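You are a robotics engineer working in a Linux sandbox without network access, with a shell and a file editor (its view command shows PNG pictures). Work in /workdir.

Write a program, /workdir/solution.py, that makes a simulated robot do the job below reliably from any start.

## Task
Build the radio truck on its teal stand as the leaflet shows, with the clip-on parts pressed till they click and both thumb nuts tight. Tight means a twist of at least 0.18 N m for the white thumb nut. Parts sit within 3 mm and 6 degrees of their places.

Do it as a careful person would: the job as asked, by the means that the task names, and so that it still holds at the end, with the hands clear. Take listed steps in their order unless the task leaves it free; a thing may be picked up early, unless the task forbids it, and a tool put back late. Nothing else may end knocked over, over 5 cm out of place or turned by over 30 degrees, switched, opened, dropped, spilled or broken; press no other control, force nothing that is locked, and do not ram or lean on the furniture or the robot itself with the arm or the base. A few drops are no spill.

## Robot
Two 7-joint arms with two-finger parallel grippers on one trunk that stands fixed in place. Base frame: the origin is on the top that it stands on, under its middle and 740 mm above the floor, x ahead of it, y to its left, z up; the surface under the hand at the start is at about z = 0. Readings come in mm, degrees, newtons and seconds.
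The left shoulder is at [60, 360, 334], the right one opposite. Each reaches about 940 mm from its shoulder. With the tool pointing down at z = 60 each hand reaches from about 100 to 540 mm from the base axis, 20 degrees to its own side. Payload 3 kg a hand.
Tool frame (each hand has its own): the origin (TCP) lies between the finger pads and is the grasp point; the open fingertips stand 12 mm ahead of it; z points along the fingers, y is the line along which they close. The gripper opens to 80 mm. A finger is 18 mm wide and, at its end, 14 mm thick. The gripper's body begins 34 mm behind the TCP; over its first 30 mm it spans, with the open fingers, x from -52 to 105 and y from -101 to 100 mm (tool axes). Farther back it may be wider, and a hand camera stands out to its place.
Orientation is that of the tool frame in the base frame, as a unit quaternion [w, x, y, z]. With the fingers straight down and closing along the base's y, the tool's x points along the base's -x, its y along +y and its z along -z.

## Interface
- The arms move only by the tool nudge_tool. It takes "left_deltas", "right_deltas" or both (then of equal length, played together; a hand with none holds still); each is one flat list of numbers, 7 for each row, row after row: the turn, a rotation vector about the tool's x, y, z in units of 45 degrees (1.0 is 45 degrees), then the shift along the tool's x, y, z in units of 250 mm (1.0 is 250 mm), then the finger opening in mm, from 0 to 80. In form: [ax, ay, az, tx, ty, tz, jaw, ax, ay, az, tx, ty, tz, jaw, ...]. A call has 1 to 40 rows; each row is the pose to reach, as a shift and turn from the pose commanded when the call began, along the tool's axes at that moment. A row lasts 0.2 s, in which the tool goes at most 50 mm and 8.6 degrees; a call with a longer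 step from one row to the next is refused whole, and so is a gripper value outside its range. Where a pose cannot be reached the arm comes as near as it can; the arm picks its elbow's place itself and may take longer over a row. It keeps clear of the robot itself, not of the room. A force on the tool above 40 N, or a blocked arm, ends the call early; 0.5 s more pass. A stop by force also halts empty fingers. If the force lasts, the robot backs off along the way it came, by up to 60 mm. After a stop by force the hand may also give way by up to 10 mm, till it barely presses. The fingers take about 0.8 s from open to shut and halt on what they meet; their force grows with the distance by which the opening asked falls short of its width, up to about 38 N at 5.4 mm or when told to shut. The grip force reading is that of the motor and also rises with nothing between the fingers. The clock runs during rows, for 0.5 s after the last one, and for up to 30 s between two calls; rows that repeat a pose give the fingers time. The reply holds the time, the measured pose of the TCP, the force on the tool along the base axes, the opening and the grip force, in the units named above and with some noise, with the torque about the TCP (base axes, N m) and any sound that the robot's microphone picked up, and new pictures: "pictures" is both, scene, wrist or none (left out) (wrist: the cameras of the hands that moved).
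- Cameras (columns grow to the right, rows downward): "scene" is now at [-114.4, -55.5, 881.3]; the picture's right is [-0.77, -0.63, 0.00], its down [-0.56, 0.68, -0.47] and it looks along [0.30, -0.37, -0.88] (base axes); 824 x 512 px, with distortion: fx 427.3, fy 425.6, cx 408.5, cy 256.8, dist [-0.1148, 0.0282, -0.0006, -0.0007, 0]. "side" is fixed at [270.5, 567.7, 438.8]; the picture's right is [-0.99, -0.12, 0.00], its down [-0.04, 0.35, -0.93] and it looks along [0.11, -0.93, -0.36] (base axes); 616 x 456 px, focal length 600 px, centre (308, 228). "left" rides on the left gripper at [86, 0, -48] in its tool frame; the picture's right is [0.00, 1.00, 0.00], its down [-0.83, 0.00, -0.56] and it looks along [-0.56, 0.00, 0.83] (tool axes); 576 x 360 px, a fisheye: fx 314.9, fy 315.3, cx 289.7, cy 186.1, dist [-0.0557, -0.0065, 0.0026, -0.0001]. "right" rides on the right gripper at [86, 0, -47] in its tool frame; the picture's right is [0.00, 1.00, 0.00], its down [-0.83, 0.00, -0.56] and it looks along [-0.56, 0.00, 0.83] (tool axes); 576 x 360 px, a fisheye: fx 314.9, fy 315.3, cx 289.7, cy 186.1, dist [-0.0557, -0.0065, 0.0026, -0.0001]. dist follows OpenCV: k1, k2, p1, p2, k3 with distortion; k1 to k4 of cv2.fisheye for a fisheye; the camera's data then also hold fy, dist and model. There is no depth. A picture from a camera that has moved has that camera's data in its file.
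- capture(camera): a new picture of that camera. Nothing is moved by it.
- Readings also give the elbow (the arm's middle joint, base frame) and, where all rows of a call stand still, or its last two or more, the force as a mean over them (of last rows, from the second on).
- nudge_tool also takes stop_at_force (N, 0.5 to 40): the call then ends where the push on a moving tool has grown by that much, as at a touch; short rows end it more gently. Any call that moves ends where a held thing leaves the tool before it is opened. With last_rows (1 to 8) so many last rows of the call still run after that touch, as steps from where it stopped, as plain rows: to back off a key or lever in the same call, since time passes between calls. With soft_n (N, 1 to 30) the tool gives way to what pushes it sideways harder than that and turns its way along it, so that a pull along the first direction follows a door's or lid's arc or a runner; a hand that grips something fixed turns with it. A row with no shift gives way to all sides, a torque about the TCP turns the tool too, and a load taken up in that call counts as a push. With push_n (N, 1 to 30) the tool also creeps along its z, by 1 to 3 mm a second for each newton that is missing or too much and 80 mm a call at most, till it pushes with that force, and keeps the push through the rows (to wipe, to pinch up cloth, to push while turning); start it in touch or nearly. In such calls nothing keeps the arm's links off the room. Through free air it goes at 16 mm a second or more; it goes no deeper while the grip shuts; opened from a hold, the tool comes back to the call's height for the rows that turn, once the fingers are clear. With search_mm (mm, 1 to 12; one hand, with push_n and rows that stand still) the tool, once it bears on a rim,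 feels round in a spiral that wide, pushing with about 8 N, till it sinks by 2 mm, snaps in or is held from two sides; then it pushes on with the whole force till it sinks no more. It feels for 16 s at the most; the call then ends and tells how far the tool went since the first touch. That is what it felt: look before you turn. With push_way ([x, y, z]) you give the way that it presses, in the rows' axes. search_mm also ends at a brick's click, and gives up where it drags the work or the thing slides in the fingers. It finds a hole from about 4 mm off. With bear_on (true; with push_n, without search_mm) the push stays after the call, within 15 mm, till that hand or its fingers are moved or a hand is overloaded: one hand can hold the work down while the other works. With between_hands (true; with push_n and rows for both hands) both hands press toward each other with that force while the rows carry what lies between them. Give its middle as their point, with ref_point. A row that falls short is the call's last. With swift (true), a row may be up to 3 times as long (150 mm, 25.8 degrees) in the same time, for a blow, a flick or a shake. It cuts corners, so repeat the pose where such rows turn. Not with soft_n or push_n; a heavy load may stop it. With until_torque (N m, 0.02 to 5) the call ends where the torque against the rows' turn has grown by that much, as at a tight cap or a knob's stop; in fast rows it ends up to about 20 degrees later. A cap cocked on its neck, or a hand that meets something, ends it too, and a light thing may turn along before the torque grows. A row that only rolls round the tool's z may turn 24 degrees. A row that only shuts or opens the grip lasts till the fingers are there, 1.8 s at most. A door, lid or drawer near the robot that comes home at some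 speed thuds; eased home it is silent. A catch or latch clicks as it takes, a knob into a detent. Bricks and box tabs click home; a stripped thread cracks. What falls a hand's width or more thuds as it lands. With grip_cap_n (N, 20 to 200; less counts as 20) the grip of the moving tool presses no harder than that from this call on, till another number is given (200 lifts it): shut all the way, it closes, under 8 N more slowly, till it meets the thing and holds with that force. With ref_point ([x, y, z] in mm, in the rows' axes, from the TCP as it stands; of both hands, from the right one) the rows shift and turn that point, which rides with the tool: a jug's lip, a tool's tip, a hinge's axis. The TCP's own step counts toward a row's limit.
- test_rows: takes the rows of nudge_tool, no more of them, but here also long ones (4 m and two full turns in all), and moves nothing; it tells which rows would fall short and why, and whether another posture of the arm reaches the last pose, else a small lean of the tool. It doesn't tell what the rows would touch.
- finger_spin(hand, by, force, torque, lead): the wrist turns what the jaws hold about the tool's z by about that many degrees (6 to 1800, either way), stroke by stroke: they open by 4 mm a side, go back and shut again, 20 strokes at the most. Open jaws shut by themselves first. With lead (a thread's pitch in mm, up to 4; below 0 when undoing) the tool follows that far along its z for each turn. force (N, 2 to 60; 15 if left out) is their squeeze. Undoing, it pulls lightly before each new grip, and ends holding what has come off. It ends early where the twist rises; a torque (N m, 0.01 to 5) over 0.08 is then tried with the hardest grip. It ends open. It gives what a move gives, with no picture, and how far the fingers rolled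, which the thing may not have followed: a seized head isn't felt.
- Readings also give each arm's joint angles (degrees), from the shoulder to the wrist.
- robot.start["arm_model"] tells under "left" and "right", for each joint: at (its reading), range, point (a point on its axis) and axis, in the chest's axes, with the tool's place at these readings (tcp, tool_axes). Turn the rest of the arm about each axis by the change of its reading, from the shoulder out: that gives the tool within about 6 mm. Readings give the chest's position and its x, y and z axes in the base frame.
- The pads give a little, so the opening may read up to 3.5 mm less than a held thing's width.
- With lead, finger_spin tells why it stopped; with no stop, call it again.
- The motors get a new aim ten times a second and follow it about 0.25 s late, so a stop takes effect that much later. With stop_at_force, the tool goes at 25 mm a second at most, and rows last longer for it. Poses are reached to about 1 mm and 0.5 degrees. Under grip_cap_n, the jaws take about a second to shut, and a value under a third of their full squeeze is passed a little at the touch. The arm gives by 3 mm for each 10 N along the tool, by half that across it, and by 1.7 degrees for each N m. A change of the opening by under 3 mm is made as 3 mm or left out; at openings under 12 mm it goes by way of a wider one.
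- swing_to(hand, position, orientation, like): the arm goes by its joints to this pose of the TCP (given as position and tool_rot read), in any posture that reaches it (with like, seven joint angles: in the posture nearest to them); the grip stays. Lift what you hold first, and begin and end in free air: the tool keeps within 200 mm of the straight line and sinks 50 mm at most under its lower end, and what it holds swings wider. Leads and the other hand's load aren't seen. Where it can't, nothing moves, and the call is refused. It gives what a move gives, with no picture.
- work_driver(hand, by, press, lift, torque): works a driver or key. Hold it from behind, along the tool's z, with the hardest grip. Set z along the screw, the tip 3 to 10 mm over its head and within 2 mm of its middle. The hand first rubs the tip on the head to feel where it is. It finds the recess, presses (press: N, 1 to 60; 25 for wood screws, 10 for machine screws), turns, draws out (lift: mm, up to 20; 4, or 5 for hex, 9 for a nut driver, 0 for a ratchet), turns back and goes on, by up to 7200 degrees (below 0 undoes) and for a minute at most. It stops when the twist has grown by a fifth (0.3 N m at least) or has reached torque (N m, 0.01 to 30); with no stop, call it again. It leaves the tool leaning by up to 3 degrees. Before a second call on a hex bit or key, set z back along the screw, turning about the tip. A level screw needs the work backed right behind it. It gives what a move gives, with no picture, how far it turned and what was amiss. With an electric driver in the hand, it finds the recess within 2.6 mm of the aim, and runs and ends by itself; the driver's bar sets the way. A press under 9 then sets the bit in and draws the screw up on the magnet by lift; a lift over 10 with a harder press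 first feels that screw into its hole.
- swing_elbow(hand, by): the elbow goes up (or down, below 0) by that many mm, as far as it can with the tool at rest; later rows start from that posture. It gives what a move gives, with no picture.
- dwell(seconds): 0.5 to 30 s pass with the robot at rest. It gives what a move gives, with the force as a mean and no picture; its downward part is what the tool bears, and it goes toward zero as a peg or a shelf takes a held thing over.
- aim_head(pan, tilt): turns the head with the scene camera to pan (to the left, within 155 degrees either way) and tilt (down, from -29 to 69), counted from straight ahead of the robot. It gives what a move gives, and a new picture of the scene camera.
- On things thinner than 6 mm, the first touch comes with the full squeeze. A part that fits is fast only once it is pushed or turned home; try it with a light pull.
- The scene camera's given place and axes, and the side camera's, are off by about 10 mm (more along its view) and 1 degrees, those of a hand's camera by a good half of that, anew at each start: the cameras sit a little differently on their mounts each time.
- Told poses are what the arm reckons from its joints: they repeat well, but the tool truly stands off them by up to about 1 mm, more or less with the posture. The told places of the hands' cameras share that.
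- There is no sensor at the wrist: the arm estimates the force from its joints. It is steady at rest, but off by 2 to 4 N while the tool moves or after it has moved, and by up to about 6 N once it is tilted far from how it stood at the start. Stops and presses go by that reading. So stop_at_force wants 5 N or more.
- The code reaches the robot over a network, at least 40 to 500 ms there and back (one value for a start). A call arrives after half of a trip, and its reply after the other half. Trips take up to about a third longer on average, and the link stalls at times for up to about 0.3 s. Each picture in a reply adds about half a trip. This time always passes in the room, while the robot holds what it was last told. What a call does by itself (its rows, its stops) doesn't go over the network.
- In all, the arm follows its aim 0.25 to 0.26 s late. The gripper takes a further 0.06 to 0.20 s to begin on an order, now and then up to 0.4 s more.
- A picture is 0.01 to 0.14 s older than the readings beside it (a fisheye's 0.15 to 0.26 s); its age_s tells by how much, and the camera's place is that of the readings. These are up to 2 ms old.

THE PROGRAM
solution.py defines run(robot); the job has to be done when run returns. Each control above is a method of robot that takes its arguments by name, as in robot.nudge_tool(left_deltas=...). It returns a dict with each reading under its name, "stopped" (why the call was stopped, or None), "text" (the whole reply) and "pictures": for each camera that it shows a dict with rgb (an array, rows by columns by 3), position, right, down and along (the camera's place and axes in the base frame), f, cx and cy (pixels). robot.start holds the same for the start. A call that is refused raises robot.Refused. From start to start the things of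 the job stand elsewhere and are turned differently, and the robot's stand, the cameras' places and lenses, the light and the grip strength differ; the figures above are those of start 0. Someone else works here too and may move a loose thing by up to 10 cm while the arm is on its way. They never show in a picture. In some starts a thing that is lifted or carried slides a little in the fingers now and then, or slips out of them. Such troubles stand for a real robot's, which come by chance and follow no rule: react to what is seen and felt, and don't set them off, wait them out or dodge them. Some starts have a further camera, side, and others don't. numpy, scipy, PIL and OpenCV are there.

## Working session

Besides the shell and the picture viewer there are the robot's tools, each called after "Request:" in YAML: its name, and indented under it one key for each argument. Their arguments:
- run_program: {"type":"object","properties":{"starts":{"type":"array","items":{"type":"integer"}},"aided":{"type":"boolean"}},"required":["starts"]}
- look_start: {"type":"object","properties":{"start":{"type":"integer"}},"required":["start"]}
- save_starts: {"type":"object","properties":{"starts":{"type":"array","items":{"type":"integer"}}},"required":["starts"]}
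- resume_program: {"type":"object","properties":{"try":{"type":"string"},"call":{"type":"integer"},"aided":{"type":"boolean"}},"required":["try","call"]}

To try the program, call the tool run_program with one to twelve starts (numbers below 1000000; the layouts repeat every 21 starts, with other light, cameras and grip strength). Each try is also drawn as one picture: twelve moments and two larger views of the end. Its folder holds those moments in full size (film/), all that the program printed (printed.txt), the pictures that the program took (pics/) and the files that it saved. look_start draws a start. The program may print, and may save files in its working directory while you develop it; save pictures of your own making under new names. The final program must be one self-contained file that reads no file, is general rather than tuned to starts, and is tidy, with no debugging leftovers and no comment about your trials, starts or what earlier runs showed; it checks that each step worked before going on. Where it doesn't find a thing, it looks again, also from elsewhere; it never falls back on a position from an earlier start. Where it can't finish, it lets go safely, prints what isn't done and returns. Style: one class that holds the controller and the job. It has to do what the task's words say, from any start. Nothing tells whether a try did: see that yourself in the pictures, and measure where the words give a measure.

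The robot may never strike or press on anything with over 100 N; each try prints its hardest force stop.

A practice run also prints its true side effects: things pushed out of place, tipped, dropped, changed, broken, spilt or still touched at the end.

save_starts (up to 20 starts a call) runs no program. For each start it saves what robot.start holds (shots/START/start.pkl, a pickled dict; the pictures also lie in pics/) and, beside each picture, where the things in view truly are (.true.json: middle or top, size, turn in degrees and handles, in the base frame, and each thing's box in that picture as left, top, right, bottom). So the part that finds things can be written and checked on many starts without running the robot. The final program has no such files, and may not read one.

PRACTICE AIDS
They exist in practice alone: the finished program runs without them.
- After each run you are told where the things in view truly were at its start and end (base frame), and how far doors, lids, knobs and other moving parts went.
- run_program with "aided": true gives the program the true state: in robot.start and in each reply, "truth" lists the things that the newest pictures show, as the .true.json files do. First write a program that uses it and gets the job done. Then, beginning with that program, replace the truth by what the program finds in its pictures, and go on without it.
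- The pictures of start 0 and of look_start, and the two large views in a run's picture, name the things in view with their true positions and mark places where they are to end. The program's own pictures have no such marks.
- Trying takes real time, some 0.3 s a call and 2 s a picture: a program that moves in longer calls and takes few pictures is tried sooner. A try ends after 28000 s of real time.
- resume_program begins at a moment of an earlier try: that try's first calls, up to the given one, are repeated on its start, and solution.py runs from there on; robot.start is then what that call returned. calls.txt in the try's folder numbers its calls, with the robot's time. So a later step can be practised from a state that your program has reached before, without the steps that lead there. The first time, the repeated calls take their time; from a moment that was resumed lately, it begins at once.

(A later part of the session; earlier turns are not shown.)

```bash
cd /workdir; cat src/35_detect.py
```

```text
# ---------------------------------------------------------------- finding parts on the table

CELL = 1.5
LEVELS = np.array([0, 4, 8, 12, 16, 21, 27, 33, 41, 49, 55])
BINS, RIM = 12, 90
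# Logarithms of red over green, blue over green and brightness over the table's, then how far each may stray.
PAINTS = {"black": (0.02, 0, -1.0, 0.12, 0.15, 0.45), "grey": (0, 0.04, -0.45, 0.1, 0.1, 0.35),
          "metal": (0, 0.02, 0, 0.1, 0.1, 0.5), "white": (0.04, -0.05, 0.3, 0.1, 0.1, 0.35),
          "red": (1.0, -0.08, -0.25, 0.45, 0.25, 0.7), "green": (-0.6, -0.45, -0.35, 0.35, 0.3, 0.7),
          "blue": (-0.3, 0.45, -0.35, 0.25, 0.3, 0.7), "yellow": (0.23, -1.0, -0.3, 0.17, 0.6, 0.8),
          "orange": (0.6, -0.65, -0.4, 0.3, 0.45, 0.7), "amber": (0.5, -1.0, -0.2, 0.25, 0.55, 0.7),
          "brass": (0.17, -0.35, -0.3, 0.14, 0.3, 0.6), "teal": (-0.7, 0, -0.2, 0.45, 0.15, 0.7)}
GLINT = BINS + len(PAINTS)
# Large and plainly coloured parts are found first, so that small grey ones are not mistaken for bits of them.
FINDING_ORDER = ("body", "chassis", "cab", "geared axle", "plain axle", "spare wheel", "roll bar", "battery", "receiver",
                 "seat", "nut", "aerial", "beacon", "bumper", "bull bar", "motor", "exhaust")
UNSTEADY = ("roll bar", "bull bar", "exhaust")


def hues(colours):
    red, green, blue = np.moveaxis(colours, -1, 0)
    return np.log(np.stack([red / green, blue / green, (red + green + blue) / 3], -1))


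def likeness(features, paints):
    return 1 / (1 + (((features - paints[..., :3]) / paints[..., 3:]) ** 2).sum(-1) ** 2)


def paint_support(views, shape, frame, others=()):
    """How well the pictures show each of the shape's paints where it should be (0 to 1)."""
    spots, marks = apply(frame, shape.spots), []
    for view in views:
        shown = np.flatnonzero(in_picture(view, project(view, spots)))
        for blocker in [(shape, frame), *view.blockers, *others]:
            shown = shown[~hidden(*blocker, spots[shown], view.frame[:3, 3])]
        if len(shown):
            features = hues((sample(view.smooth, project(view, spots[shown])) + 2) / view.grey)
            paints = np.array(list(PAINTS.values()))[shape.paints[shown]] * [1, 1, 1, 1.2, 1.2, 2]
            marks += zip(shape.paints[shown], likeness(features, paints))
    paints, values = np.reshape(marks, (-1, 2)).T
    counts = np.bincount(paints.astype(int))
    weights = np.minimum(counts, 8) / np.maximum(counts, 1)
    return float(weights[paints.astype(int)] @ values / max(1, weights @ counts))


def merit_of(views, shape, frame, others):
    return support(views, shape, frame, others)[0] + 0.5 * paint_support(views, shape, frame, others)


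def make_map(views, low, high, screens=()):
    """Stacks the views into colours and level edges of the space over a patch of the table, as far as no screen hides it."""
    grid = np.mgrid[low[0]:high[0]:CELL, low[1]:high[1]:CELL].transpose(1, 2, 0)
    sums = np.zeros((len(LEVELS),) + grid.shape[:2] + (6,), np.float32)
    for view in views:
        eye = view.frame[:3, 3]
        coarse = np.dstack([grid[::4, ::4], np.full(grid[::4, ::4].shape[:2], 10)])
        distance, pixels = norm(coarse - eye, axis=2), project(view, coarse)
        weight = in_picture(view, pixels, 8) * np.clip(3 * eye[2] / distance - 1.6, 0, 1) * (250 / np.maximum(distance, 200))
        for shape, frame in [*view.blockers, *screens]:
            weight[weight > 0] *= ~hidden(shape, frame, coarse[weight > 0], eye)
        weight = cv2.blur(cv2.erode(weight.astype(np.float32), np.ones((3, 3))), (3, 3))
        if weight.sum() < 10:
            continue
        left, top, width, height = cv2.boundingRect((weight > 0).astype(np.uint8))
        inner = np.s_[top:top + height, left:left + width]
        fine = np.mgrid[0:4 * height - 3, 0:4 * width - 3][::-1].transpose(1, 2, 0) / 4
        weight = sample(weight[inner], fine)[..., None]
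        for level, height in enumerate(LEVELS):
            pixels = sample(project(view, coarse[inner] + [0, 0, height - 10]).astype(np.float32), fine)
            image = sample(view.smooth, pixels) * (100 / view.grey)
            layer = np.dstack([image, edge_field(image), np.ones_like(weight)]) * weight * in_picture(view, pixels)[..., None]
            sums[level, 4 * top:4 * top + len(fine), 4 * left:4 * left + fine.shape[1]] += layer
    weights = sums[..., 5:]
    colours = (sums[..., :3] + 1) / (weights + 0.01) + 2
    ground = cv2.resize(colours[0].mean(2), None, fx=0.25, fy=0.25, interpolation=cv2.INTER_AREA)
    ground = cv2.medianBlur(np.clip(ground, 0, 255).astype(np.uint8), 7)
    ground = cv2.blur(cv2.morphologyEx(ground, cv2.MORPH_CLOSE, np.ones((13, 13))), (5, 5))
    colours /= cv2.resize(ground, grid.shape[1::-1])[..., None] + np.float32(1)
    return Record(low=np.array(low[:2], float), grid=grid, colours=colours, edges=sums[..., 3:5] / (weights + 0.3),
                  seen=weights[2, ..., 0])


def evidence(chart):
    """Per level, how well each cell bears out an edge of each direction and each paint (0 to 100), with a rim round it."""
    angles = 2 * np.pi * np.arange(BINS) / BINS
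    stack = np.zeros((len(LEVELS), GLINT + 1) + tuple(np.add(chart.seen.shape, 2 * RIM)), np.int8)
    for layers, colours, edges in zip(stack[..., RIM:-RIM, RIM:-RIM], chart.colours, chart.edges):
        edges = cv2.GaussianBlur(edges, (0, 0), 0.7)
        for layer, angle in zip(layers, angles):
            layer[:] = 100 * (edges[..., 1] * np.sin(angle) - edges[..., 0] * np.cos(angle))
        features = hues(colours)
        for layer, paint in zip(layers[BINS:], PAINTS.values()):
            layer[:] = 100 * likeness(features, np.float32(paint))
        ridge = features[..., 2] - cv2.GaussianBlur(features[..., 2], (0, 0), 4)
        layers[GLINT] = np.clip(ridge * 8, -1, 1.2) * layers[BINS + list(PAINTS).index("metal")]
        layers[BINS + list(PAINTS).index("metal")] *= abs(features[..., 2]) > 0.09
    return stack


def offsets(stack, points, layers):
    """Places in the flattened stack of points given from the chart's corner."""
    cells = (points[:, :2] / CELL).round().astype(int) + RIM
    return np.array([abs(points[:, 2:] - LEVELS).argmin(1), layers, *cells.T]).T @ stack.strides


def scan(stack, cells, template, turns):
    """For each cell, a template's best score over the given turns, and that turn."""
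    scores, flat = [], stack.ravel()
    for angle in turns:
        frame = turn("z", angle)
        bins = ((template.angles + angle) * BINS / 180).round().astype(int) % BINS
        edges, spots = offsets(stack, apply(frame, template.edges), bins), offsets(stack, apply(frame, template.spots), template.paints)
        scores.append(flat[cells + edges[:, None]].mean(0) + 0.4 * flat[cells + spots[:, None]].mean(0))
    return np.max(scores, 0) / 100, np.array(turns)[np.argmax(scores, 0)]


def proposals(chart, stack, busy, shape, templates, count):
    """The best scoring frames of a shape by each of the templates, among the busy cells of the chart."""
    paint, size = BINS + np.bincount(shape.paints).argmax(), int(shape.radius / CELL / 1.5) | 1
    share = cv2.blur(stack[1:8, paint, RIM:-RIM, RIM:-RIM].max(0).astype(np.float32), (size, size))
    busy = busy & (cv2.dilate(share, np.ones((size, size))) > 15)
    cells, places, found = np.argwhere(busy) @ stack.strides[2:], chart.grid[busy], []
    for template in templates if len(cells) else ():
        scores, turns = scan(stack, cells, template, template.turns)
        for _ in range(count):
            best = scores.argmax()
            found.append((scores[best], shift(*places[best]) @ turn("z", turns[best]) @ template.pose))
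            scores[norm(places - places[best], axis=1) < 7] = -1
    return sorted(found, key=lambda each: -each[0])


def footprint(chart, shape, frame, margin):
    mask = np.zeros(chart.seen.shape, np.uint8)
    cells = ((apply(frame, shape.skin)[:, :2] - chart.low) / CELL).round().astype(int)
    mask[tuple(cells[((cells >= 0) & (cells < mask.shape)).all(1)].T)] = 1
    return cv2.distanceTransform(1 - mask, cv2.DIST_L2, 3) <= margin / CELL


def overlap(shape, frame, others):
    """The largest share of a shape that lies well inside one of the others."""
    points = apply(frame, shape.skin[::3])
    return max([(depths(other, apply(inv(place), points)).min(1) < -1.5).mean() for other, place in others
                if norm(apply(place, other.middle) - apply(frame, shape.middle)) < other.radius + shape.radius] + [0])


def settle(views, shape, frame, others):
    """Fits a resting shape to the pictures; where it leans on one of the others, it may be raised and tilted."""
    middle = shift(*apply(frame, shape.middle))
    members = [(shape, inv(middle) @ frame)]
    flat = shift(z=-apply(frame, shape.corners)[:, 2].min()) @ frame
    leans = overlap(shape, shift(z=-2) @ flat, others) > 0 or abs(flat[2, 3] - frame[2, 3]) > 2
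    spread = (3, 3, 3, 5, 5, 4) if leans else (3, 3, 0.5, 0.4, 0.4, 4)
    return fit(views, members, middle, spread, others=others) @ members[0][1]


def pin_down(views, shape, frame, others, span, loyalty=0):
    """The best fit of a resting shape near the frame, either way round; turning it round costs the loyalty."""
    middle = shift(*apply(frame, shape.middle))
    others = [(other, place) for other, place in others
              if norm(apply(place, other.middle) - middle[:3, 3]) < other.radius + shape.radius + 70]
    upright = shape.symmetries[:, :3, :3] @ frame[2, :3] @ frame[2, :3] > 0.98
    step = min(6, 150 / shape.radius)
    turns = [(0,)] if upright.sum() > 2 else [(angle - step, angle, angle + step) for angle in (0, 180)[:3 - upright.sum()]]
    options = [frame] + [search(views, shape, frame, span, np.outer(each, (0, 0, 1)), others) for each in turns]
    options = [settle(views, shape, option, others) for option in options]
    return max(options, key=lambda option: merit_of(views, shape, option, others) - loyalty * apart(option, frame)[1] / 180)


def find_near(views, shape, seat, others):
    """The frame of a part that should be on its seat but may be askew, and the merit of that fit."""
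    turns = np.mgrid[-2:3, -2:3, -1:2].reshape(3, -1).T * min(12, 400 / shape.radius) @ seat[:3, :3].T
    options = [seat] + [search(views[-1:], shape, seat, 9, each, others) for each in (turns, [(0, 0, 180)])]
    options = [fit(views, [(shape, np.eye(4))], option, (2, 2, 2, 2, 2, 3), others=others) for option in options]
    merits = [merit_of(views, shape, option, others) + 0.08 * (option is options[0]) for option in options]
    return options[np.argmax(merits)], max(merits)


def find_parts(chart, views, kit, kinds, others, allowed, tumbled, doubt):
    """Yields (kind, frame, merit) for those of the kinds that the chart shows, given the (shape, frame) pairs known.

    Unless they may have tumbled, parts that stand firmly are only sought the right way up.
    doubt gives for a kind and a frame what is to be taken off its merit."""
    stack, others = evidence(chart), list(others)
    strength = cv2.dilate(cv2.blur(norm(chart.edges[1:7], axis=3).max(0), (5, 5)), np.ones((17, 17)))
    busy = allowed & (chart.seen > 0.1) & ((strength > 0.25) | (norm(hues(chart.colours[3]), axis=2) > 0.3))
    busy[1::2], busy[:, 1::2] = False, False
    for shape, frame in others:
        if shape is not kit["stand"]:
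            busy &= ~footprint(chart, shape, frame, 3)
            stack[:, :, RIM:-RIM, RIM:-RIM] *= ~footprint(chart, shape, frame, 1)
    for kind in sorted(kinds, key=FINDING_ORDER.index):
        shape, options = kit[kind], []
        templates = [each for each in shape.templates
                     if tumbled or each.pose[2, 2] > (-0.5 if kind in UNSTEADY else 0.99)]
        for score, frame in proposals(chart, stack, busy, shape, templates, 6)[:10]:
            near = best_views(views, apply(frame, shape.middle), 6)
            if near and score > 0.3:
                frame = settle(near, shape, frame, others)
                if overlap(shape, frame, others) < 0.03:
                    hidden_away = support(near, shape, frame, others)[1] < 40
                    options.append((merit_of(near, shape, frame, others) + 0.6 * score - 0.3 * hidden_away - doubt(kind, frame), frame))
        merit, frame = max(options, key=lambda each: each[0], default=(0, None))
        if merit > 0.62:
            frame = pin_down(best_views(views, apply(frame, shape.middle), 8), shape, frame, others, shape.radius / 6)
            others.append((shape, frame))
            busy &= ~footprint(chart, shape, frame, 6)
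            stack[:, :, RIM:-RIM, RIM:-RIM] *= ~footprint(chart, shape, frame, 2)
            yield kind, frame, merit


def long_lines(chart, axis, length):
    """Where the chart has a long straight edge on the table whose normal is the given axis."""
    strength = np.maximum(chart.edges[0, ..., 0] * (2 * axis - 1), 0)
    strength = cv2.dilate(strength, np.ones((3, 1) if axis == 0 else (1, 3)))
    size = int(length / CELL) | 1
    return cv2.blur(strength, (size, 1) if axis == 0 else (1, size))


def find_wall(chart, nearest):
    """The y of the crease between the table and the wall on the right, or None."""
    ys = chart.grid[0, :, 1]
    seen = chart.seen > 0.3
    profile = (long_lines(chart, 1, 10) * seen).sum(0) / (seen.sum(0) + 60) * (ys < nearest)
    return ys[profile > 0.6 * profile.max()].max() + 3 if profile.max() > 0.25 else None


def find_easels(chart, nearest):
    """The foot's x and the span in y of each leaflet."""
    feature = np.log(chart.colours[0, ..., 0] / chart.colours[0, ..., 2])
    paper = cv2.blur(((feature > 0.07) & (feature < 0.35)).astype(np.float32), (21, 5))
    feet = (long_lines(chart, 0, 30) > 0.25) & (np.roll(paper, -5, 0) > 0.45) & (chart.grid[..., 0] > nearest)
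    feet = cv2.morphologyEx(feet.astype(np.uint8), cv2.MORPH_CLOSE, np.ones((1, 41)))
    count, labels = cv2.connectedComponents(feet)
    found = []
    for label in range(1, count):
        xs, ys = chart.grid[labels == label].T
        ends = ys.min() - 4, ys.max() + (4 if ys.max() < chart.grid[0, -1, 1] - 30 else 600)
        if np.ptp(ys) > (200 if ends[1] - ends[0] < 600 else 30):
            found.append((np.percentile(xs, 5), *ends))
    return found


def resting_poses(shape, symmetries):
    """The frames in which the shape rests on a table, with its middle over the origin; upright comes first."""
    points = shape.middle + np.mgrid[-11:12, -11:12, -11:12].reshape(3, -1).T * np.ptp(shape.corners, axis=0) / 23
    shape.centre = points[depths(shape, points).min(1) < 0].mean(0)
    planes = np.unique(ConvexHull(shape.corners).equations.round(4) + 0.0, axis=0)
    heights = -(planes[:, :3] @ shape.centre + planes[:, 3])
    feet = shape.centre + planes[:, :3] * heights[:, None]
    stable = (feet @ planes[:, :3].T + planes[:, 3]).max(1) < 0.02
    downs = []
    for down in sorted(planes[stable, :3], key=lambda way: round(way[2], 2) + abs(way[1]) / 10):
        if all((symmetries[:, :3, :3] @ down @ known).max() < 0.96 for known in downs):
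            downs.append(unit(down * (abs(down) > 0.03)))
    poses = []
    for down in downs:
        axis = np.cross(down, [0, 0, -1]) if abs(down[2]) < 0.9999 else np.array([0, 1, 0])
        pose = twist(np.r_[0, 0, 0, unit(axis) * np.degrees(np.arccos(np.clip(-down[2], -1, 1)))])
        poses.append(shift(*-apply(pose, shape.middle)[:2], -apply(pose, shape.corners)[:, 2].min()) @ pose)
    return poses


def make_template(shape, pose, dice):
    """The level edges and painted spots that a resting shape shows from above, and the turns that tell it apart."""
    eyes = [np.array([x, y, 300.0]) for x, y in ((0, 0), (150, 40), (-40, 150), (-150, -40), (40, -150))]
    points, tangents = map(np.vstack, zip(*(outline(shape, pose, eye) for eye in eyes)))
    level = dice.choice(np.flatnonzero((abs(tangents[:, 2]) < 0.6) & (points[:, 2] < LEVELS[-1] + 4)), 110)
    spots = apply(pose, shape.spots)
    shown = np.flatnonzero((sum(~hidden(shape, pose, spots, eye) for eye in eyes) >= 3) & (spots[:, 2] < LEVELS[-1] + 4))
    shown = shown[np.linspace(0, len(shown) - 1, 40).astype(int)]
    alike = (shape.symmetries[:, :3, :3] @ pose[2, :3] @ pose[2, :3] > 0.999).sum()
    span = norm(points[:, :2], axis=1).max()
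    return Record(pose=pose, edges=points[level], angles=np.degrees(np.arctan2(tangents[level, 0], -tangents[level, 1])),
                  spots=spots[shown], paints=BINS + shape.paints[shown],
                  turns=np.arange(0, 360 / alike, min(15, 190 / span)))


def make_kit():
    """The shape of each kind of part, with its symmetries and a template for each resting pose."""
    kit, dice = {}, np.random.default_rng(0)
    for kind, solids in SOLIDS.items():
        shape = kit[kind] = make_shape(solids)
        shape.symmetries = SYMMETRIES[kind]
        inside = depths(shape, shape.skin)
        colours = shape.colours[np.where(inside < 0.01, np.arange(len(solids)), -1).argmax(1)]
        groups = [dice.permutation(np.flatnonzero(colours == paint)) for paint in PAINTS]
        groups = [group[:int(6 * len(group) ** 0.5)] for group in groups]
        shape.spots, shape.paints = shape.skin[np.concatenate(groups)], np.repeat(range(len(PAINTS)), list(map(len, groups)))
        poses = [pose for pose in resting_poses(shape, shape.symmetries) if apply(pose, shape.centre)[2] < 45]
        shape.templates = [make_template(shape, pose, dice) for pose in poses if kind != "stand"]
    for template in kit["exhaust"].templates:
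        template.spots = apply(template.pose, np.linspace((0, 0, 3), (0, 0, 40), 20))
        template.paints = np.full(20, GLINT)
    return kit


def best_views(views, point, count):
    """The nearest views that have the point well inside their picture and in plain sight."""
    shown = [view for view in views if in_picture(view, project(view, point), 12)
             and not any(hidden(*blocker, point[None], view.frame[:3, 3])[0] for blocker in view.blockers)]
    return sorted(shown, key=lambda view: norm(view.frame[:3, 3] - point))[:count]
```

```bash
cd /workdir; cat src/40_kin.py src/45_grip.py
```

```text
# ---------------------------------------------------------------- arm kinematics

DOWN = np.diag([-1.0, 1.0, -1.0, 1.0])
STYLES = ((0, 0), (-35, 0), (35, 0), (-70, 0), (70, 0), (20, 145), (-20, -145), (45, 100), (-45, -100),
          (100, -140), (-100, 140))


def make_chain(start, hand):
    model = start["arm_model"][hand]
    axes, chest = np.array(start["chest axes"], float).T, np.array(start["chest position"], float)
    tool = shift(*(axes @ model["tcp"] + chest))
    tool[:3, :3] = Rotation.from_matrix(axes @ np.array(model["tool_axes"]).T).as_matrix()
    ways = unit(np.array(model["axis"]) @ axes.T)
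    cross = np.array([np.cross(np.eye(3), way) for way in ways])
    return Record(at=np.array(model["at"]), limits=np.array(model["range"], float), axes=ways, tool=tool,
                  points=np.array(model["point"]) @ axes.T + chest, cross=cross, square=cross @ cross)


def links(chain, joints):
    """For each posture, how each link has moved from the model's posture."""
    angles = np.radians(np.atleast_2d(joints) - chain.at)[:, :, None, None]
    turns = np.eye(3) + np.sin(angles) * chain.cross + (1 - np.cos(angles)) * chain.square
    frames = np.zeros(turns.shape[:2] + (4, 4))
    frames[..., :3, :3], frames[..., 3, 3] = turns, 1
    frames[..., :3, 3] = chain.points - (turns @ chain.points[:, :, None])[..., 0]
    for joint in range(1, 7):
        frames[:, joint] = frames[:, joint - 1] @ frames[:, joint]
    return frames


def tool_of(chain, joints):
    return links(chain, joints)[:, 6] @ chain.tool


def solve(chain, goals, joints, like=None, rounds=30, margin=3):
    """Joint angles for each goal from those given, drawn toward a posture if asked, and the miss in mm."""
    goals = np.reshape(goals, (-1, 4, 4))
    joints = np.array(np.broadcast_to(joints, (len(goals), 7)), float)
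    for left in range(rounds, 0, -1):
        frames = links(chain, joints)
        tools = frames[:, 6] @ chain.tool
        ways = (frames[..., :3, :3] @ chain.axes[:, :, None])[..., 0]
        points = (frames[..., :3, :3] @ chain.points[:, :, None])[..., 0] + frames[..., :3, 3]
        slopes = np.concatenate([np.cross(ways, tools[:, None, :3, 3] - points) / 300, ways], 2)
        turns = Rotation.from_matrix(goals[:, :3, :3] @ tools[:, :3, :3].transpose(0, 2, 1)).as_rotvec()
        error = np.c_[(goals[:, :3, 3] - tools[:, :3, 3]) / 300, turns]
        pull = np.zeros_like(joints)
        if like is not None and left > 8:
            pull = np.radians(like - joints) * [0.06, 0.06, 0.6, 0.06, 0.09, 0.06, 0.02]
        normal = slopes.transpose(0, 2, 1) @ slopes + (0.02 if left > 8 else 1e-4) * np.eye(6)
        rest = error - (pull[:, None] @ slopes)[:, 0]
        step = pull + (slopes @ np.linalg.solve(normal, rest[..., None]))[..., 0]
        step *= np.minimum(1, 0.5 / (abs(step).max(1) + 1e-9))[:, None]
        joints = np.clip(joints + np.degrees(step), chain.limits[:, 0] + margin, chain.limits[:, 1] - margin)
    return joints, 300 * norm(error, axis=1)


def seed_postures(chain, goals, styles):
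    """For each goal and style (the elbow's swing, and the wrist's roll), a posture that is near the goal."""
    goals, (elbows, rolls) = np.repeat(goals, len(styles), 0), np.tile(styles, (len(goals), 1)).T
    wrist = goals[:, :3, 3] - 207 * goals[:, :3, 2] - chain.points[1]
    bearing = np.degrees(np.arctan2(wrist[:, 1], wrist[:, 0]))
    x, y = goals[:, :3, 0], goals[:, :3, 1]
    heading = np.degrees(np.arctan2(-x[:, 1] - y[:, 0], y[:, 1] - x[:, 0]))
    joints = np.where(rolls[:, None] == 0, [0.0, 10, 0, 125, 0, 40, 0], [0.0, 14, 0, 155, 0, -10, 0])
    joints[:, 0], joints[:, 2], joints[:, 4] = chain.axes[0, 2] * bearing - 0.8 * elbows, elbows, rolls
    joints[:, 6] = (chain.axes[0, 2] * (bearing - heading) - rolls + 225) % 360 - 225
    return joints


def strain(distance):
    """Roughly how awkward it is for an arm to work this far from its shoulder's axis."""
    return np.maximum(0, 330 - distance) / 80 + np.maximum(0, distance - 660) / 70


def arm_balls(chain):
    """Balls that cover the arm in the model's posture: link, centre and radius."""
    _, shoulder, upper, elbow, _, wrist, flange = chain.points
    fore = chain.axes[4] * np.sign(chain.axes[4] @ (wrist - elbow))
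    side, up = chain.axes[5] * chain.axes[0, 2], -chain.tool[:3, 2]
    knuckle = flange + 107 * up
    balls = [(0, shoulder + s * 68 * chain.axes[1], 62) for s in BOTH]
    balls += [(1, shoulder + share * (upper - shoulder), 62) for share in (0.3, 0.6)] + [(2, upper, 62)]
    balls += [(2, elbow + s * 62 * chain.axes[3], 60) for s in BOTH]
    balls += [(3, wrist - back * fore, 62) for back in (370, 300, 235)]
    balls += [(4, wrist - back * fore + out * side, radius)
              for back, out, radius in ((175, 30, 52), (135, 78, 42), (68, 80, 42), (0, 80, 50))]
    balls += [(5, wrist + 15 * side, 58), (5, knuckle + 38 * up, 50), (5, knuckle - 15 * up, 54)]
    hand = [(0, 0, -155, 50), (0, 0, -118, 50), (92, 0, -64, 27), (55, 0, -80, 18), (-40, 0, -62, 24)]
    hand += [(0, y, z, radius) for y in (-80, -40, 0, 40, 80) for z, radius in ((-54, 25), (-80, 31))]
    hand += [(0, y, -10, 24) for y in (-42, -14, 14, 42)]
    balls += [(6, apply(chain.tool, ball[:3]), ball[3]) for ball in hand]
    link, centre, radius = map(np.array, zip(*balls))
    return Record(link=link, centre=centre, radius=radius.astype(float))


def ball_centres(chain, balls, joints):
    frames = links(chain, joints)[:, np.minimum(balls.link, 6)]
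    return (frames[..., :3, :3] @ balls.centre[:, :, None])[..., 0] + frames[..., :3, 3]


def between(start, end, shares):
    """Frames along the straight way from one frame to another."""
    step = untwist(inv(start) @ end)
    return np.array([start @ twist(step * share) for share in shares])


def follow(chain, joints, frames):
    """The postures that the arm takes along these frames when it moves its joints least, and its misses."""
    postures, misses = [], []
    for frame in frames:
        joints, miss = solve(chain, frame, joints, rounds=4)
        postures.append(joints[0])
        misses.append(miss[0])
    return np.array(postures), np.array(misses)



def cover(points, size=24):
    """Centres and radii of balls that cover the points."""
    cells = np.unique(np.floor(points / size), axis=0, return_inverse=True)[1].ravel()
    groups = [points[cells == cell] for cell in range(cells.max() + 1)]
    centres = np.array([(group.min(0) + group.max(0)) / 2 for group in groups])
    return centres, np.array([norm(group - centre, axis=1).max() for group, centre in zip(groups, centres)])


# ---------------------------------------------------------------- ways to hold a part, and room for the hand

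# Where the pads may pinch a part: the point between them, the heading of their line, its length and a cost.
PINCHES = {
    "chassis": [((x, 0, 7), 0, 51.8, 0.1 + abs(x) / 120) for x in (0, -20, 20, -36, 36, -48, 48)],
    "motor": [((3, 3.4, 13), 0, 32.4, 0.2), ((0, 1, 13), 90, 16.8, 0)],
    "battery": [((x, 0, 11), 0, 26.2, abs(x) / 40) for x in (0, -10, 10)] + [((0, 0, 11), 90, 45.2, 0.2)],
    "receiver": [((0, 0, 10), 0, 31.6, 0), ((0, 0, 10), 90, 21.6, 0.1)],
    "geared axle": [((0, s * 43, 0), 90, 55.2, 0) for s in BOTH],
    "plain axle": [((0, 43, 0), 90, 55.2, 0)],
    "bumper": [((-4, 0, 7), 0, 57.6, 0.3), ((-10, 0, 7), 0, 57.6, 0.2), ((4, 0, 7), 0, 52, 0)]
              + [((-4.2, y, 7), 90, 24.3, 0.4) for y in (-17, 0, 17)],
    "bull bar": [((10, 0, 7), 0, 57.2, 0.2), ((-4, 0, 5), 0, 51.8, 0), ((12.8, 0, 22), 0, 39.2, 0.8)]
                + [((4.4, y, 5), 90, 24.8, 0.5) for y in (-17, 0, 17)],
    "body": [((x, 0, 10), 0, 55.4, abs(x - 10) / 120) for x in (10, -10, 30, -30)] + [((55, 0, 24), 0, 55.4, 0.4)],
    "spare wheel": [((0, 0, 10), 0, 53.6, 0)],
    "nut": [((0, 0, 8), 0, 25.8, 0)],
    "roll bar": [((0, 0, z), 0, 50.6, cost) for z, cost in ((30, 0), (38, 0.1), (46, 0.3))] + [((0, 0, 5), 0, 53.6, 0.5)],
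    "seat": [((0, 0, 8), 0, 33.8, 0), ((-8, 0, 18), 0, 33.4, 0.6), ((0, 0, 7), 90, 25.8, 0.8)],
    "exhaust": [((0, 0, z), 0, 14, cost) for z, cost in ((17, 0), (23, 0.1), (10, 0.2))],
    "aerial": [((0, 0, 86), 0, 5.8, 0.2), ((0, 0, 11), 0, 13.8, 0)],
    "cab": [((x, 0, z), 0, 53.6, cost) for x in (0, -8) for z, cost in ((28, 0), (36, 0.1))] + [((0, 0, 17), 90, 69.4, 0.8)],
    "beacon": [((0, 0, 8), 0, 14.6, 0)],
}
# Parts that are held by a soft tyre, which gives by up to 20 mm in the grip.
AXLES = ("geared axle", "plain axle")
# Where the fingertips may press a part home: the point, the radius of a small top there, and the fingers' opening.
PRESSES = {
    "motor": [((0, 1, 19.6), 0, 0)], "receiver": [((0, 0, 16), 0, 0)],
    "bumper": [((-1, 0, 12), 0, 0)], "bull bar": [((12.8, 0, 37.8), 0, 0)], "roll bar": [((0, 0, 58.3), 0, 0)],
    "seat": [((6, 0, 11.6), 0, 0)], "exhaust": [((0, 0, 41.9), 4, 0)], "aerial": [((0, 0, 91.2), 3, 0)],
    "cab": [((-14, 0, 48.3), 0, 0)], "beacon": [((0, 0, 15.4), 6, 0)],
}
# The gap on each side of the part, the margin round the fingers, and what so little room costs.
TAKING = ((8, 5, 0), (6, 3, 0.15), (4, 2, 0.5), (3, 1, 1.2))
LEAVING = ((4, 3, 0), (2.5, 2, 0.2), (2, 0, 1.0))
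TOUCHING = ((0, 3, 0), (0, 1, 0.6))


def thinned(solids, spacing):
    shape = make_shape(solids, spacing)
    return np.vstack([shape.edges, thinned_points(shape.skin, spacing)])


FINGER = thinned(hand_solids(0)[2:4], 4.5)
PALM = thinned(hand_solids(0)[4:6] + hand_solids(0)[7:], 12)


def make_holds(shape, pinches):
    """The tool frames, in the part's frame, at which the hand can hold it, with their widths, costs and bearings."""
    holds = []
    for point, heading, width, cost in pinches:
        hand = make_hull(hand_solids(width + 2))
        hand.planes[hand.first[4]:, 3] -= 2
        for flip, lean in np.ndindex(2, 45):
            angle = (lean * 8 + 180) % 360 - 180
            for side, depth in [(side, depth) for side in (0, -4.5, 4.5) for depth in (4, 7, 9.5)]:
                frame = shift(*point) @ turn("z", heading + 180 * flip) @ DOWN @ turn("y", angle) @ shift(side, 0, -depth)
                holds.append((frame, width, cost + abs(side) / 25 + (depth - 4) ** 2 / 70, heading * 90 + flip * 45 + lean, hand))
    frames, widths, costs, bearings, hands = zip(*holds)
    return Record(frames=np.array(frames), widths=np.array(widths), costs=np.array(costs), bearings=np.array(bearings),
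                  hands=hands, shape=shape)


def touch_frames(presses):
    """The tool frames and openings with which the fingertips rest on these points: a small top under one, else their low edge."""
    frames, openings = [], []
    for point, radius, opening in presses:
        for yaw, lean in np.ndindex(2 if opening else 12, 9):
            angle = 9 * lean - 36
            tip = (0, 6, -12) if radius else (8.5 * np.sign(angle), 0, -12)
            frames.append(shift(z=radius * np.tan(np.radians(abs(angle)))) @ shift(*point) @ turn("z", yaw * (180 if opening else 30))
                          @ DOWN @ turn("y", angle) @ shift(*tip))
            openings.append(opening)
    return np.array(frames), np.array(openings, float)


def give(frame, force):
    """How far beyond the frame the tool has to aim to push down with that force; the arm is softest along the tool."""
    return 0.18 * force * ([0, 0, -1] - frame[2, 2] * frame[:3, 2])


def peck_places():
    """Level shifts that cover the doubt about where the studs are, from the middle out and now and then back there."""
    def ring(radius, first, step):
        return [radius * turn("z", angle)[:3, 0] for angle in range(first, 360, step)]

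    middle = [np.zeros(3)]
    return middle + ring(1.6, 0, 120) + middle + ring(1.6, 60, 120) + ring(2.8, 30, 60) + ring(3.2, 0, 60) + middle


def hold_fits(holds, index):
    """Whether the shut hand touches the part with its pads alone."""
    return depths(holds.hands[index], apply(inv(holds.frames[index]), holds.shape.skin)).min() > 0


def make_relief(things, fixtures, spots, slant=np.zeros(2)):
    """The height of the fixtures and of the (shape, frame) things over each mm of the table round the spots.

    Heights are taken along lines that lean by the slant (mm aside for each mm up)."""
    reach = 190 + 200 * abs(slant)
    low = spots.min(0) - reach
    size = ((spots.max(0) + reach - low) // 4 + 1).astype(int)
    origins = np.c_[low + 2 + 4 * np.mgrid[:size[0], :size[1]].reshape(2, -1).T + 400 * slant, np.full(size.prod(), 400)]
    heights = []
    for batch in np.array_split(origins, len(origins) // 5000 + 1):
        enter, leave = cast(fixtures, batch, -np.r_[slant, 1][None])
        heights.append(np.where((enter < leave) & (leave > 0), np.maximum(400 - enter, 0), 0).max(1))
    heights = np.kron(np.concatenate(heights).reshape(size), np.ones((4, 4))).astype(np.float32)
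    for shape, frame in things:
        points = apply(frame, np.vstack([shape.skin, shape.edges]))
        cells = (points[:, :2] - points[:, 2:] * slant - low).astype(int)
        inside = ((cells >= 0) & (cells < heights.shape)).all(1)
        np.maximum.at(heights, tuple(cells[inside].T), points[inside, 2])
    return Record(low=low, slant=slant, widened={0: cv2.morphologyEx(heights, cv2.MORPH_CLOSE, np.ones((3, 3)))})


def headroom(relief, frames, points, margin):
    """For each frame, how high its lowest points stay over all that lies within the margin of them."""
    if margin not in relief.widened:
        kernel = cv2.getStructuringElement(cv2.MORPH_ELLIPSE, (2 * margin + 1,) * 2)
        relief.widened[margin] = cv2.dilate(relief.widened[0], kernel)
    points = points @ frames[:, :3, :3].transpose(0, 2, 1) + frames[:, None, :3, 3]
    cells = (points[..., :2] - points[..., 2:] * relief.slant - relief.low).astype(int)
    return (points[..., 2] - relief.widened[margin][cells[..., 0], cells[..., 1]]).min(1)


def tilt_costs(frames):
    """What it costs that the tool leans; inf where it leans too far or its fingers would not close level."""
    tilts = np.degrees(np.arccos(np.clip(-frames[..., 2, 2], -1, 1)))
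    return np.where((tilts < 75) & (abs(frames[..., 2, 1]) < 0.45) & (frames[..., 2, 3] > 12), (tilts / 50) ** 2, np.inf)


def room_costs(relief, frames, widths, levels):
    """For a hand let down from above to each frame: what its room costs (inf if it has none), and the gap to open by."""
    size, widths = frames.shape[:-2], np.broadcast_to(widths, frames.shape[:-2]).ravel()
    frames = frames.reshape(-1, 4, 4)
    costs, gaps = np.full(len(frames), np.inf), np.zeros(len(frames))
    chosen = np.flatnonzero(np.isfinite(tilt_costs(frames)))
    for gap, margin, cost in levels:
        gaps[chosen] = np.minimum(gap, 39.8 - widths[chosen] / 2)
        finger = FINGER + (widths[chosen] / 2 + gaps[chosen])[:, None, None] * [0, 1, 0]
        room = headroom(relief, frames[chosen], np.hstack([finger, finger * [1, -1, 1]]), margin)
        costs[chosen[room > 0.9]] = cost + np.maximum(0, 2.5 - room[room > 0.9]) / 6
        chosen = chosen[room <= 0.9]
    chosen = np.flatnonzero(np.isfinite(costs))
    room = headroom(relief, frames[chosen], PALM, 8)
    costs[chosen] += np.where(room > 3, np.maximum(0, 12 - room) / 18, np.inf)
    return (costs + tilt_costs(frames)).reshape(size), gaps.reshape(size)
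```

```bash
cd /workdir; cat src/50_robot.py
```

```text
# ---------------------------------------------------------------- the controller and the job

PARK = np.array([0.0, -15, 0, 60, 0, 90, 0])
FLOOR = 90
EFFORT = np.array([1, 1, 0.8, 0.7, 0.4, 0.4, 0.25])


class TruckBuilder:
    def __init__(self, robot):
        self.robot, self.state, self.sounds = robot, dict(robot.start), []
        self.dice = np.random.default_rng(0)
        self.kit = make_kit()
        self.mounts, self.screens = make_hull(mount_solids()), make_hull(mount_solids(66))
        self.holds = {kind: make_holds(self.kit[kind], pinches) for kind, pinches in PINCHES.items()}
        self.parts, self.stand, self.failures, self.phantoms = [], None, [], []
        self.first_views, self.first_places = [], []
        self.set_room(-500, [(480, -1500, 1500)], 2000)
        self.arms = [self.make_arm(name) for name in ("left", "right")]

    def make_arm(self, name):
        chain = make_chain(self.robot.start, name)
        arm = Record(name=name, chain=chain, balls=arm_balls(chain), jaw=80.0, correction=np.eye(4), load=None,
                     top=0, slant=np.zeros(2))
        arm.aim = self.tool(arm)
        arm.camera = inv(arm.aim) @ make_view(self.robot.start["pictures"][name], np.eye(4)).told
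        return arm

    # ------------------------------------------------------------ single calls

    def call(self, control, **arguments):
        """Works a control. Raises InterruptedError if a held part has left the fingers."""
        try:
            reply = getattr(self.robot, control)(**arguments)
        except self.robot.Refused:
            reply = {"stopped": "refused", "text": ""}
        self.state.update(reply)
        self.sounds += [line for line in reply["text"].splitlines() if line.startswith("heard")]
        for arm in self.arms:
            if arm.load and min(self.state[arm.name + "_gripper_width"], self.state[arm.name + "_grasp_force"]) < 1.2:
                part, arm.load, arm.aim = arm.load, None, self.tool(arm)
                part.frame, part.state = arm.aim @ inv(part.grip), "lost"
                raise InterruptedError(f"The {part.kind} slipped out of the fingers.")
        return reply

    def clicks(self):
        return sum("snap" in sound or "click" in sound for sound in self.sounds)

    def tool(self, arm):
        frame = shift(*self.state[arm.name + "_position"])
        frame[:3, :3] = Rotation.from_quat(np.roll(self.state[arm.name + "_tool_rot"], -1)).as_matrix()
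        return frame

    def joints(self, arm):
        return np.array(self.state[arm.name + "_joint angles"], float)

    def other(self, arm):
        return self.arms[arm is self.arms[0]]

    def play(self, ways, pictures="none", **options):
        """Plays a list of tool frames for each (arm, frames) pair, all in one call."""
        for arm, frames in ways:
            steps = [untwist(inv(arm.aim) @ frame) for frame in frames]
            options[arm.name + "_deltas"] = [float(v) for step in steps for v in (*step[3:] / 45, *step[:3] / 250, arm.jaw)]
        reply = self.call("nudge_tool", pictures=pictures, **options)
        for arm, frames in ways:
            arm.aim = self.tool(arm) if reply["stopped"] else frames[-1]
        return reply

    def glide(self, arm, goal, pace=40, rest=0, **options):
        """Moves the tool straight to the goal through free air, by at most pace a row. Tells whether it got there."""
        for _ in range(4):
            distance, angle = apart(arm.aim, goal)
            count = int(max(distance / pace, angle / 7.5)) + 1
            frames = list(between(arm.aim, goal, np.arange(1, count + 1) / count)) + [goal] * rest
            if self.play([(arm, frames[:40])], **options)["stopped"] or count <= 40:
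                break
        return self.arrived(arm, goal)

    def arrived(self, arm, goal):
        distance, angle = apart(self.tool(arm), goal)
        if distance < 3 and angle < 2:
            return True
        arm.aim = self.tool(arm)
        return False

    def set_jaw(self, arm, opening):
        arm.jaw = float(np.clip(opening, 0, 80))
        self.play([(arm, [arm.aim] * 2)])
        return self.state[arm.name + "_gripper_width"]

    def look(self, arm):
        picture = self.play([(arm, [arm.aim] * 2)], pictures="wrist")["pictures"][arm.name]
        view = make_view(picture, arm.correction)
        view.tool, view.opening = self.tool(arm), self.state[arm.name + "_gripper_width"]
        view.blockers = [(self.screens, np.eye(4))]
        for each in self.arms:
            solids = hand_solids(self.state[each.name + "_gripper_width"])
            hand = make_hull(solids[:5] if each is arm else solids)
            hand.planes[:, 3] -= 1.5
            view.blockers.append((hand, self.tool(each)))
        return view

    # ------------------------------------------------------------ travel

    def things(self, *without):
        """The (shape, frame) pairs of the stand and of the parts that lie about or are fitted."""
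        return [(part.shape, part.frame) for part in self.parts + [self.stand]
                if part and part.state in ("loose", "fitted") and not any(part is each for each in without)]

    def truck(self):
        """The (shape, frame) pairs of the fitted parts."""
        return [(part.shape, part.frame) for part in self.parts if part.state == "fitted"]

    def gauge(self, arm, load=None, low=False, neighbour=None):
        """A function that gives, for postures, the arm's room to the surroundings and to the robot itself.

        load is a (shape, frame in the tool) pair. With low, the hand may come near the table and the parts."""
        balls, other = arm.balls, self.other(arm)
        if load:
            centres, radii = cover(apply(arm.chain.tool @ load[1], load[0].skin))
            balls = Record(link=np.r_[balls.link, np.full(len(radii), 7)], centre=np.vstack([balls.centre, centres]),
                           radius=np.r_[balls.radius, radii])
        fixed = ball_centres(other.chain, other.balls, self.joints(other) if neighbour is None else neighbour)[0]
        outer, inner, far = balls.link >= 2, balls.link <= 2, balls.link >= 5
        high = outer & ((balls.link < 6) | (balls.radius > 45)) if low else outer
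        tree = cKDTree(np.vstack([apply(frame, shape.skin[::5]) for shape, frame in self.things()] + [[0, 0, -1000]]))

        def measure(joints):
            centres = ball_centres(arm.chain, balls, joints)
            flat, size = centres.reshape(-1, 3), centres.shape[:2]
            room = np.minimum(depths(self.easel, flat).min(1), flat[:, 1] - self.wall).reshape(size) - balls.radius
            parts = tree.query(centres[:, high], distance_upper_bound=90)[0]
            ground = np.minimum(parts - 8, centres[:, high, 2] - (20 if low else FLOOR)) - balls.radius[high]
            body = np.minimum((cdist(flat, fixed) - other.balls.radius - 10).min(1).reshape(size),
                              depths(self.mounts, flat).min(1).reshape(size) + np.where(high, 0, 30))
            own = norm(centres[:, far, None] - centres[:, None, inner], axis=3) - balls.radius[inner]
            return (np.minimum(room[:, high].min(1), ground.min(1)),
                    np.minimum((body - balls.radius)[:, outer].min(1), (own.min(2) - balls.radius[far]).min(1)))

        return measure

    def route(self, arm, goal, measure):
        """Postures that lead from the present one to the goal along clear straight lines, or None."""
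        start, limits = self.joints(arm), arm.chain.limits
        ends = np.array([start, goal])
        slack, wanted = np.minimum(*measure(ends)) - 3, 18 if arm.load else 10

        def clear(one, other):
            shares = np.linspace(0, 1, int(abs((other - one) * EFFORT).max() / 2) + 3)[:, None]
            line = one + shares * (other - one)
            away = abs((line[:, None] - ends) * EFFORT).max(2)
            return (np.minimum(*measure(line)) > np.minimum((slack + 0.6 * away).min(1), wanted)).all()

        if clear(start, goal):
            return [goal]
        shares = self.dice.dirichlet([0.5, 0.5, 0.25], 240)
        spread = self.dice.normal(size=(240, 7)) * self.dice.uniform(2, 22, (240, 1)) / np.sqrt(EFFORT)
        nodes = np.clip(shares @ [start, goal, PARK] + spread, limits[:, 0] + 8, limits[:, 1] - 8)
        nodes = np.vstack([ends, nodes[np.minimum(*measure(nodes)) > wanted + 10]])
        costs, checked = cdist(nodes * EFFORT, nodes * EFFORT) + 8, set()
        costs[0, 1] = 0
        for _ in range(400):
            before = dijkstra(costs, indices=0, return_predecessors=True)[1]
            if before[1] < 0:
                break
            path = [1]
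            while path[0]:
                path.insert(0, before[path[0]])
            for leg in zip(path, path[1:]):
                if leg not in checked and not clear(*nodes[list(leg)]):
                    costs[leg] = 0
                    break
                checked.add(leg)
            else:
                return list(nodes[path[1:]])
        return None

    def hop(self, arm, posture, roomy):
        """Goes to a near posture: by the joints where there is room, else by rows along the same way."""
        start, goal = self.joints(arm), tool_of(arm.chain, posture)[0]
        orientation = np.roll(Rotation.from_matrix(goal[:3, :3]).as_quat(), 1).tolist()
        if roomy and self.call("swing_to", hand=arm.name, position=goal[:3, 3].tolist(), orientation=orientation,
                               like=posture.tolist())["stopped"] != "refused":
            arm.aim = goal
            return self.arrived(arm, goal)
        frames = tool_of(arm.chain, start + np.linspace(0, 1, 300)[:, None] * (posture - start))
        frames[0] = arm.aim
        sizes = np.cumsum([max(np.divide(apart(*pair), (30, 6))) for pair in zip(frames, frames[1:])])
        chosen = list(frames[1:][np.diff(sizes.astype(int), prepend=0) > 0]) + [goal]
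        for first in range(0, len(chosen), 20):
            if self.play([(arm, chosen[first:first + 20])])["stopped"]:
                break
        return self.arrived(arm, goal)

    def retreat(self, arm):
        """Lifts the hand back to the height from which it came down."""
        for most, pace in ((13, 6), (400, 40)):
            climb = min(most, arm.top - arm.aim[2, 3])
            if climb > 2:
                self.glide(arm, shift(*climb * arm.slant, climb) @ arm.aim, pace)

    def travel(self, arm, posture):
        """Takes the arm, with what it holds, to the posture clear of everything. Tells whether it got there."""
        self.retreat(arm)
        arm.top, arm.slant = 0, np.zeros(2)
        measure = self.gauge(arm, arm.load and (arm.load.shape, inv(arm.load.grip)))
        for _ in range(3):
            way = self.route(arm, posture, measure)
            if way is None:
                return False
            stops = []
            for one, other in zip([self.joints(arm)] + way, way):
                count = int(abs((other - one) * EFFORT).max() / 48) + 1
                stops += [one + (other - one) * (index + 1) / count for index in range(count)]
            for stop in stops:
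                line = np.linspace(self.joints(arm), stop, 8)
                if not self.hop(arm, stop, measure(line)[1].min() > 35) or abs(self.joints(arm) - stop).max() > 25:
                    break
            else:
                return True
        return apart(self.tool(arm), tool_of(arm.chain, posture)[0])[0] < 3

    def hover(self, arm, way):
        """Brings the arm, with the other one out of its way, to where a planned way down begins."""
        self.park(self.other(arm))
        return self.hover_beside(arm, way)

    def hover_beside(self, arm, way):
        if not self.travel(arm, way.hover):
            return self.shun(arm, way)
        arm.top, arm.slant = arm.aim[2, 3], way.slant
        return True

    def shun(self, arm, way):
        """Notes that a way down has failed, so that later plans prefer another."""
        self.failures.append((arm, way.goal))
        return False

    def park(self, arm):
        return abs(self.joints(arm) - PARK).max() < 5 or self.travel(arm, PARK)

    def postures(self, arm, goals, measure, styles=STYLES):
        """For each goal and style a posture, and what it costs (inf if it does not reach the goal freely)."""
        goals = np.reshape(goals, (-1, 4, 4))
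        seeds = seed_postures(arm.chain, goals, styles)
        joints, miss = solve(arm.chain, np.repeat(goals, len(styles), 0), seeds, seeds, margin=5)
        room, robot = measure(joints)
        edge = np.minimum(joints - arm.chain.limits[:, 0], arm.chain.limits[:, 1] - joints).min(1)
        costs = (abs(joints[:, 2]) / 100 + (joints[:, 4] / 220) ** 2 + np.maximum(0, 1 - edge / 15) + np.maximum(0, 1 - room / 30)
                 + 1.5 * np.maximum(0, 1 - robot / 60))
        costs = np.where((miss < 0.5) & (room > 8) & (robot > 12), costs, np.inf)
        return joints.reshape(len(goals), -1, 7), costs.reshape(len(goals), -1)

    def best_postures(self, arm, goals, styles):
        joints, costs = self.postures(arm, goals, self.gauge(arm), styles)
        return joints[np.arange(len(joints)), costs.argmin(1)], costs.min(1)

    # ------------------------------------------------------------ looking round

    def viewpoint(self, arm, target, distance, yaw, tilt):
        """The tool frame at which the hand's camera looks at the target."""
        frame = turn("z", yaw) @ DOWN @ turn("y", tilt)
        return shift(*(target - apply(frame @ arm.camera, [0, 0, distance]))) @ frame

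    def find_stand(self):
        """Places the stand roughly by the head's camera, and the wall and the leaflet by the stand."""
        picture = self.state["pictures"]["scene"]
        for pan in (0, -40, 40, -20, None):
            blob = teal_blob(picture["rgb"])
            if len(blob) > 400:
                way, eye = head_ray(picture, blob.mean(0)), np.array(picture["position"])
                place = eye + way * (15 - eye[2]) / way[2]
                self.set_stand(shift(*place[:2]) @ turn("z", -90))
                return True
            if pan is not None:
                for arm in self.arms:
                    self.park(arm)
                self.call("aim_head", pan=pan, tilt=60)
                picture = self.state["pictures"]["scene"]
        return False

    def set_stand(self, frame):
        self.stand = Record(kind="stand", shape=self.kit["stand"], frame=frame, state="fitted")
        self.set_room(min(frame[1, 3] - 490, -505), [(frame[0, 3] + 170, -1500, 1500)], frame[1, 3] + 365)

    def set_room(self, wall, feet, border):
        """Sets the y of the wall, the feet of the leaflets and the y from which on the table belongs to other work."""
        backdrop = backdrop_solids(feet, (self.stand.frame[0, 3] if self.stand else 275) + 425)
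        self.wall, self.border, self.easel = wall, border, make_hull(backdrop)
        self.fixtures = make_hull(mount_solids() + backdrop + [box(-900, 1500, wall - 900, wall, 0, 390, ""),
                                                               box(150, 1500, border, border + 900, 0, 30, "")])

    def circle(self, arm, target, distance, count):
        """Postures from which the hand's camera sees the target from different sides; the other arm makes way."""
        self.park(self.other(arm))
        goals = np.array([self.viewpoint(arm, target, distance, yaw, tilt) @ shift(y=self.dice.choice(BOTH) * distance / 4)
                          for yaw in range(0, 360, 30) for tilt in (-5, 12, 30)])
        joints, costs = self.best_postures(arm, goals, STYLES[:3])
        chosen = []
        while len(chosen) < count and np.isfinite(costs).any():
            novelty = [min([apart(goal, goals[i])[1] for i in chosen] + [120]) for goal in goals]
            chosen.append(np.argmin(costs - np.array(novelty) / 25))
            costs[chosen[-1]] = np.inf
        return sorted(joints[chosen], key=lambda posture: posture[6])

    def by_reach(self, point):
        """The arms, the one that gets to the point more easily first."""
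        return sorted(self.arms, key=lambda arm: strain(norm(point[:2] - arm.chain.points[0, :2])))

    def look_closely(self, part):
        """Pictures of the part from near by and from several sides."""
        target, views = apply(part.frame, part.shape.middle), []
        for distance in (max(175, 235 - target[2]), 270):
            for arm in self.by_reach(target):
                for posture in self.circle(arm, target, distance, 4) if len(views) < 3 else ():
                    arm.jaw = 80.0
                    if self.travel(arm, posture):
                        views.append(self.look(arm))
        return views

    def calibrate(self, arm):
        """Finds how the hand's camera sits, and where the stand is, from pictures of the stand taken from all round."""
        views, shape = [], self.stand.shape
        for distance in (235, 275, 315):
            for posture in self.circle(arm, self.stand.frame[:3, 3] + [0, 0, 15], distance, 6):
                self.set_jaw(arm, (80, 50, 20)[len(views) % 3])
                if self.travel(arm, posture):
                    views += [view for view in [self.look(arm)] if len(teal_blob(view.rgb)) > 1500]
            if len(views) >= 4:
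                arm.correction, frame = find_mount(views, shape)
                self.note("mount", arm.name, untwist(arm.correction), frame[:3, 3], support(views, shape, frame))
                if support(views, shape, frame)[0] > 0.3:
                    self.set_stand(frame)
                    return views
        return []

    def survey(self, arm, cells, wanted, distance):
        """Takes the pictures that best give each cell of the table its wanted number of views, and counts them off."""
        low, high = cells.min(0), cells.max(0)
        targets = [np.r_[self.dice.uniform(low[:2], high[:2]), 0] for _ in range(70)]
        goals = np.array([self.viewpoint(arm, target, distance, yaw + self.dice.uniform(-30, 30), self.dice.uniform(8, 36))
                          for target in targets for yaw in (0, 90, 180, 270)])
        self.park(self.other(arm))
        joints, costs = self.best_postures(arm, goals, STYLES[:1])
        goals, joints = goals[costs < 1.2], joints[costs < 1.2]
        view, shares = make_view(self.robot.start["pictures"][arm.name], np.eye(4)), []
        for goal in goals:
            view.frame = goal @ arm.camera
            eye, pixels = view.frame[:3, 3], project(view, cells)
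            shown = in_picture(view, pixels, 25) & (pixels[:, 1] < 290) & ~hidden(self.screens, np.eye(4), cells, eye)
            shares.append(shown * np.clip(4.2 - 3 * norm(cells - eye, axis=1) / distance, 0, 1))
        shares, chosen, views = np.reshape(shares, (len(goals), len(cells))), [], []
        while len(goals) and len(chosen) < 14:
            gains = np.minimum(shares, np.maximum(wanted, 0)).sum(1)
            if gains.max() < max(1, 0.012 * len(cells)):
                break
            chosen.append(gains.argmax())
            wanted -= shares[chosen[-1]]
            shares[norm((goals @ arm.camera - goals[chosen[-1]] @ arm.camera)[:, :3, 3], axis=1) < 0.22 * distance] = 0
        while chosen:
            index = min(chosen, key=lambda i: norm((joints[i] - self.joints(arm)) * EFFORT))
            chosen.remove(index)
            if self.travel(arm, joints[index]):
                views.append(self.look(arm))
        return views

    def table_cells(self, low, high):
        cells = np.mgrid[low[0]:high[0]:30, low[1]:high[1]:30, 5:6].reshape(3, -1).T.astype(float)
        free = (depths(self.screens, cells).min(1) > 15) & (depths(self.easel, cells).min(1) > -90)
        return cells[free & (cells[:, 0] > -20) & (cells[:, 1] > self.wall - 70)]

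    def look_round(self):
        """Calibrates both hands' cameras and takes pictures of the whole work area."""
        views = []
        for arm in self.arms:
            views += self.calibrate(arm)
            x, y = self.stand.frame[:2, 3]
            if arm is self.arms[0]:
                cells = self.table_cells((-10, y - 560), (x + 300, y + 430))
                wanted = np.full(len(cells), 2.6)
                near = norm(cells[:, :2] - arm.chain.points[0, :2], axis=1) < 820
                share = wanted * near
                views += self.survey(arm, cells, share, 340)
                wanted = share + wanted * ~near
            else:
                views += self.survey(arm, cells, wanted, 340)
        return views
```

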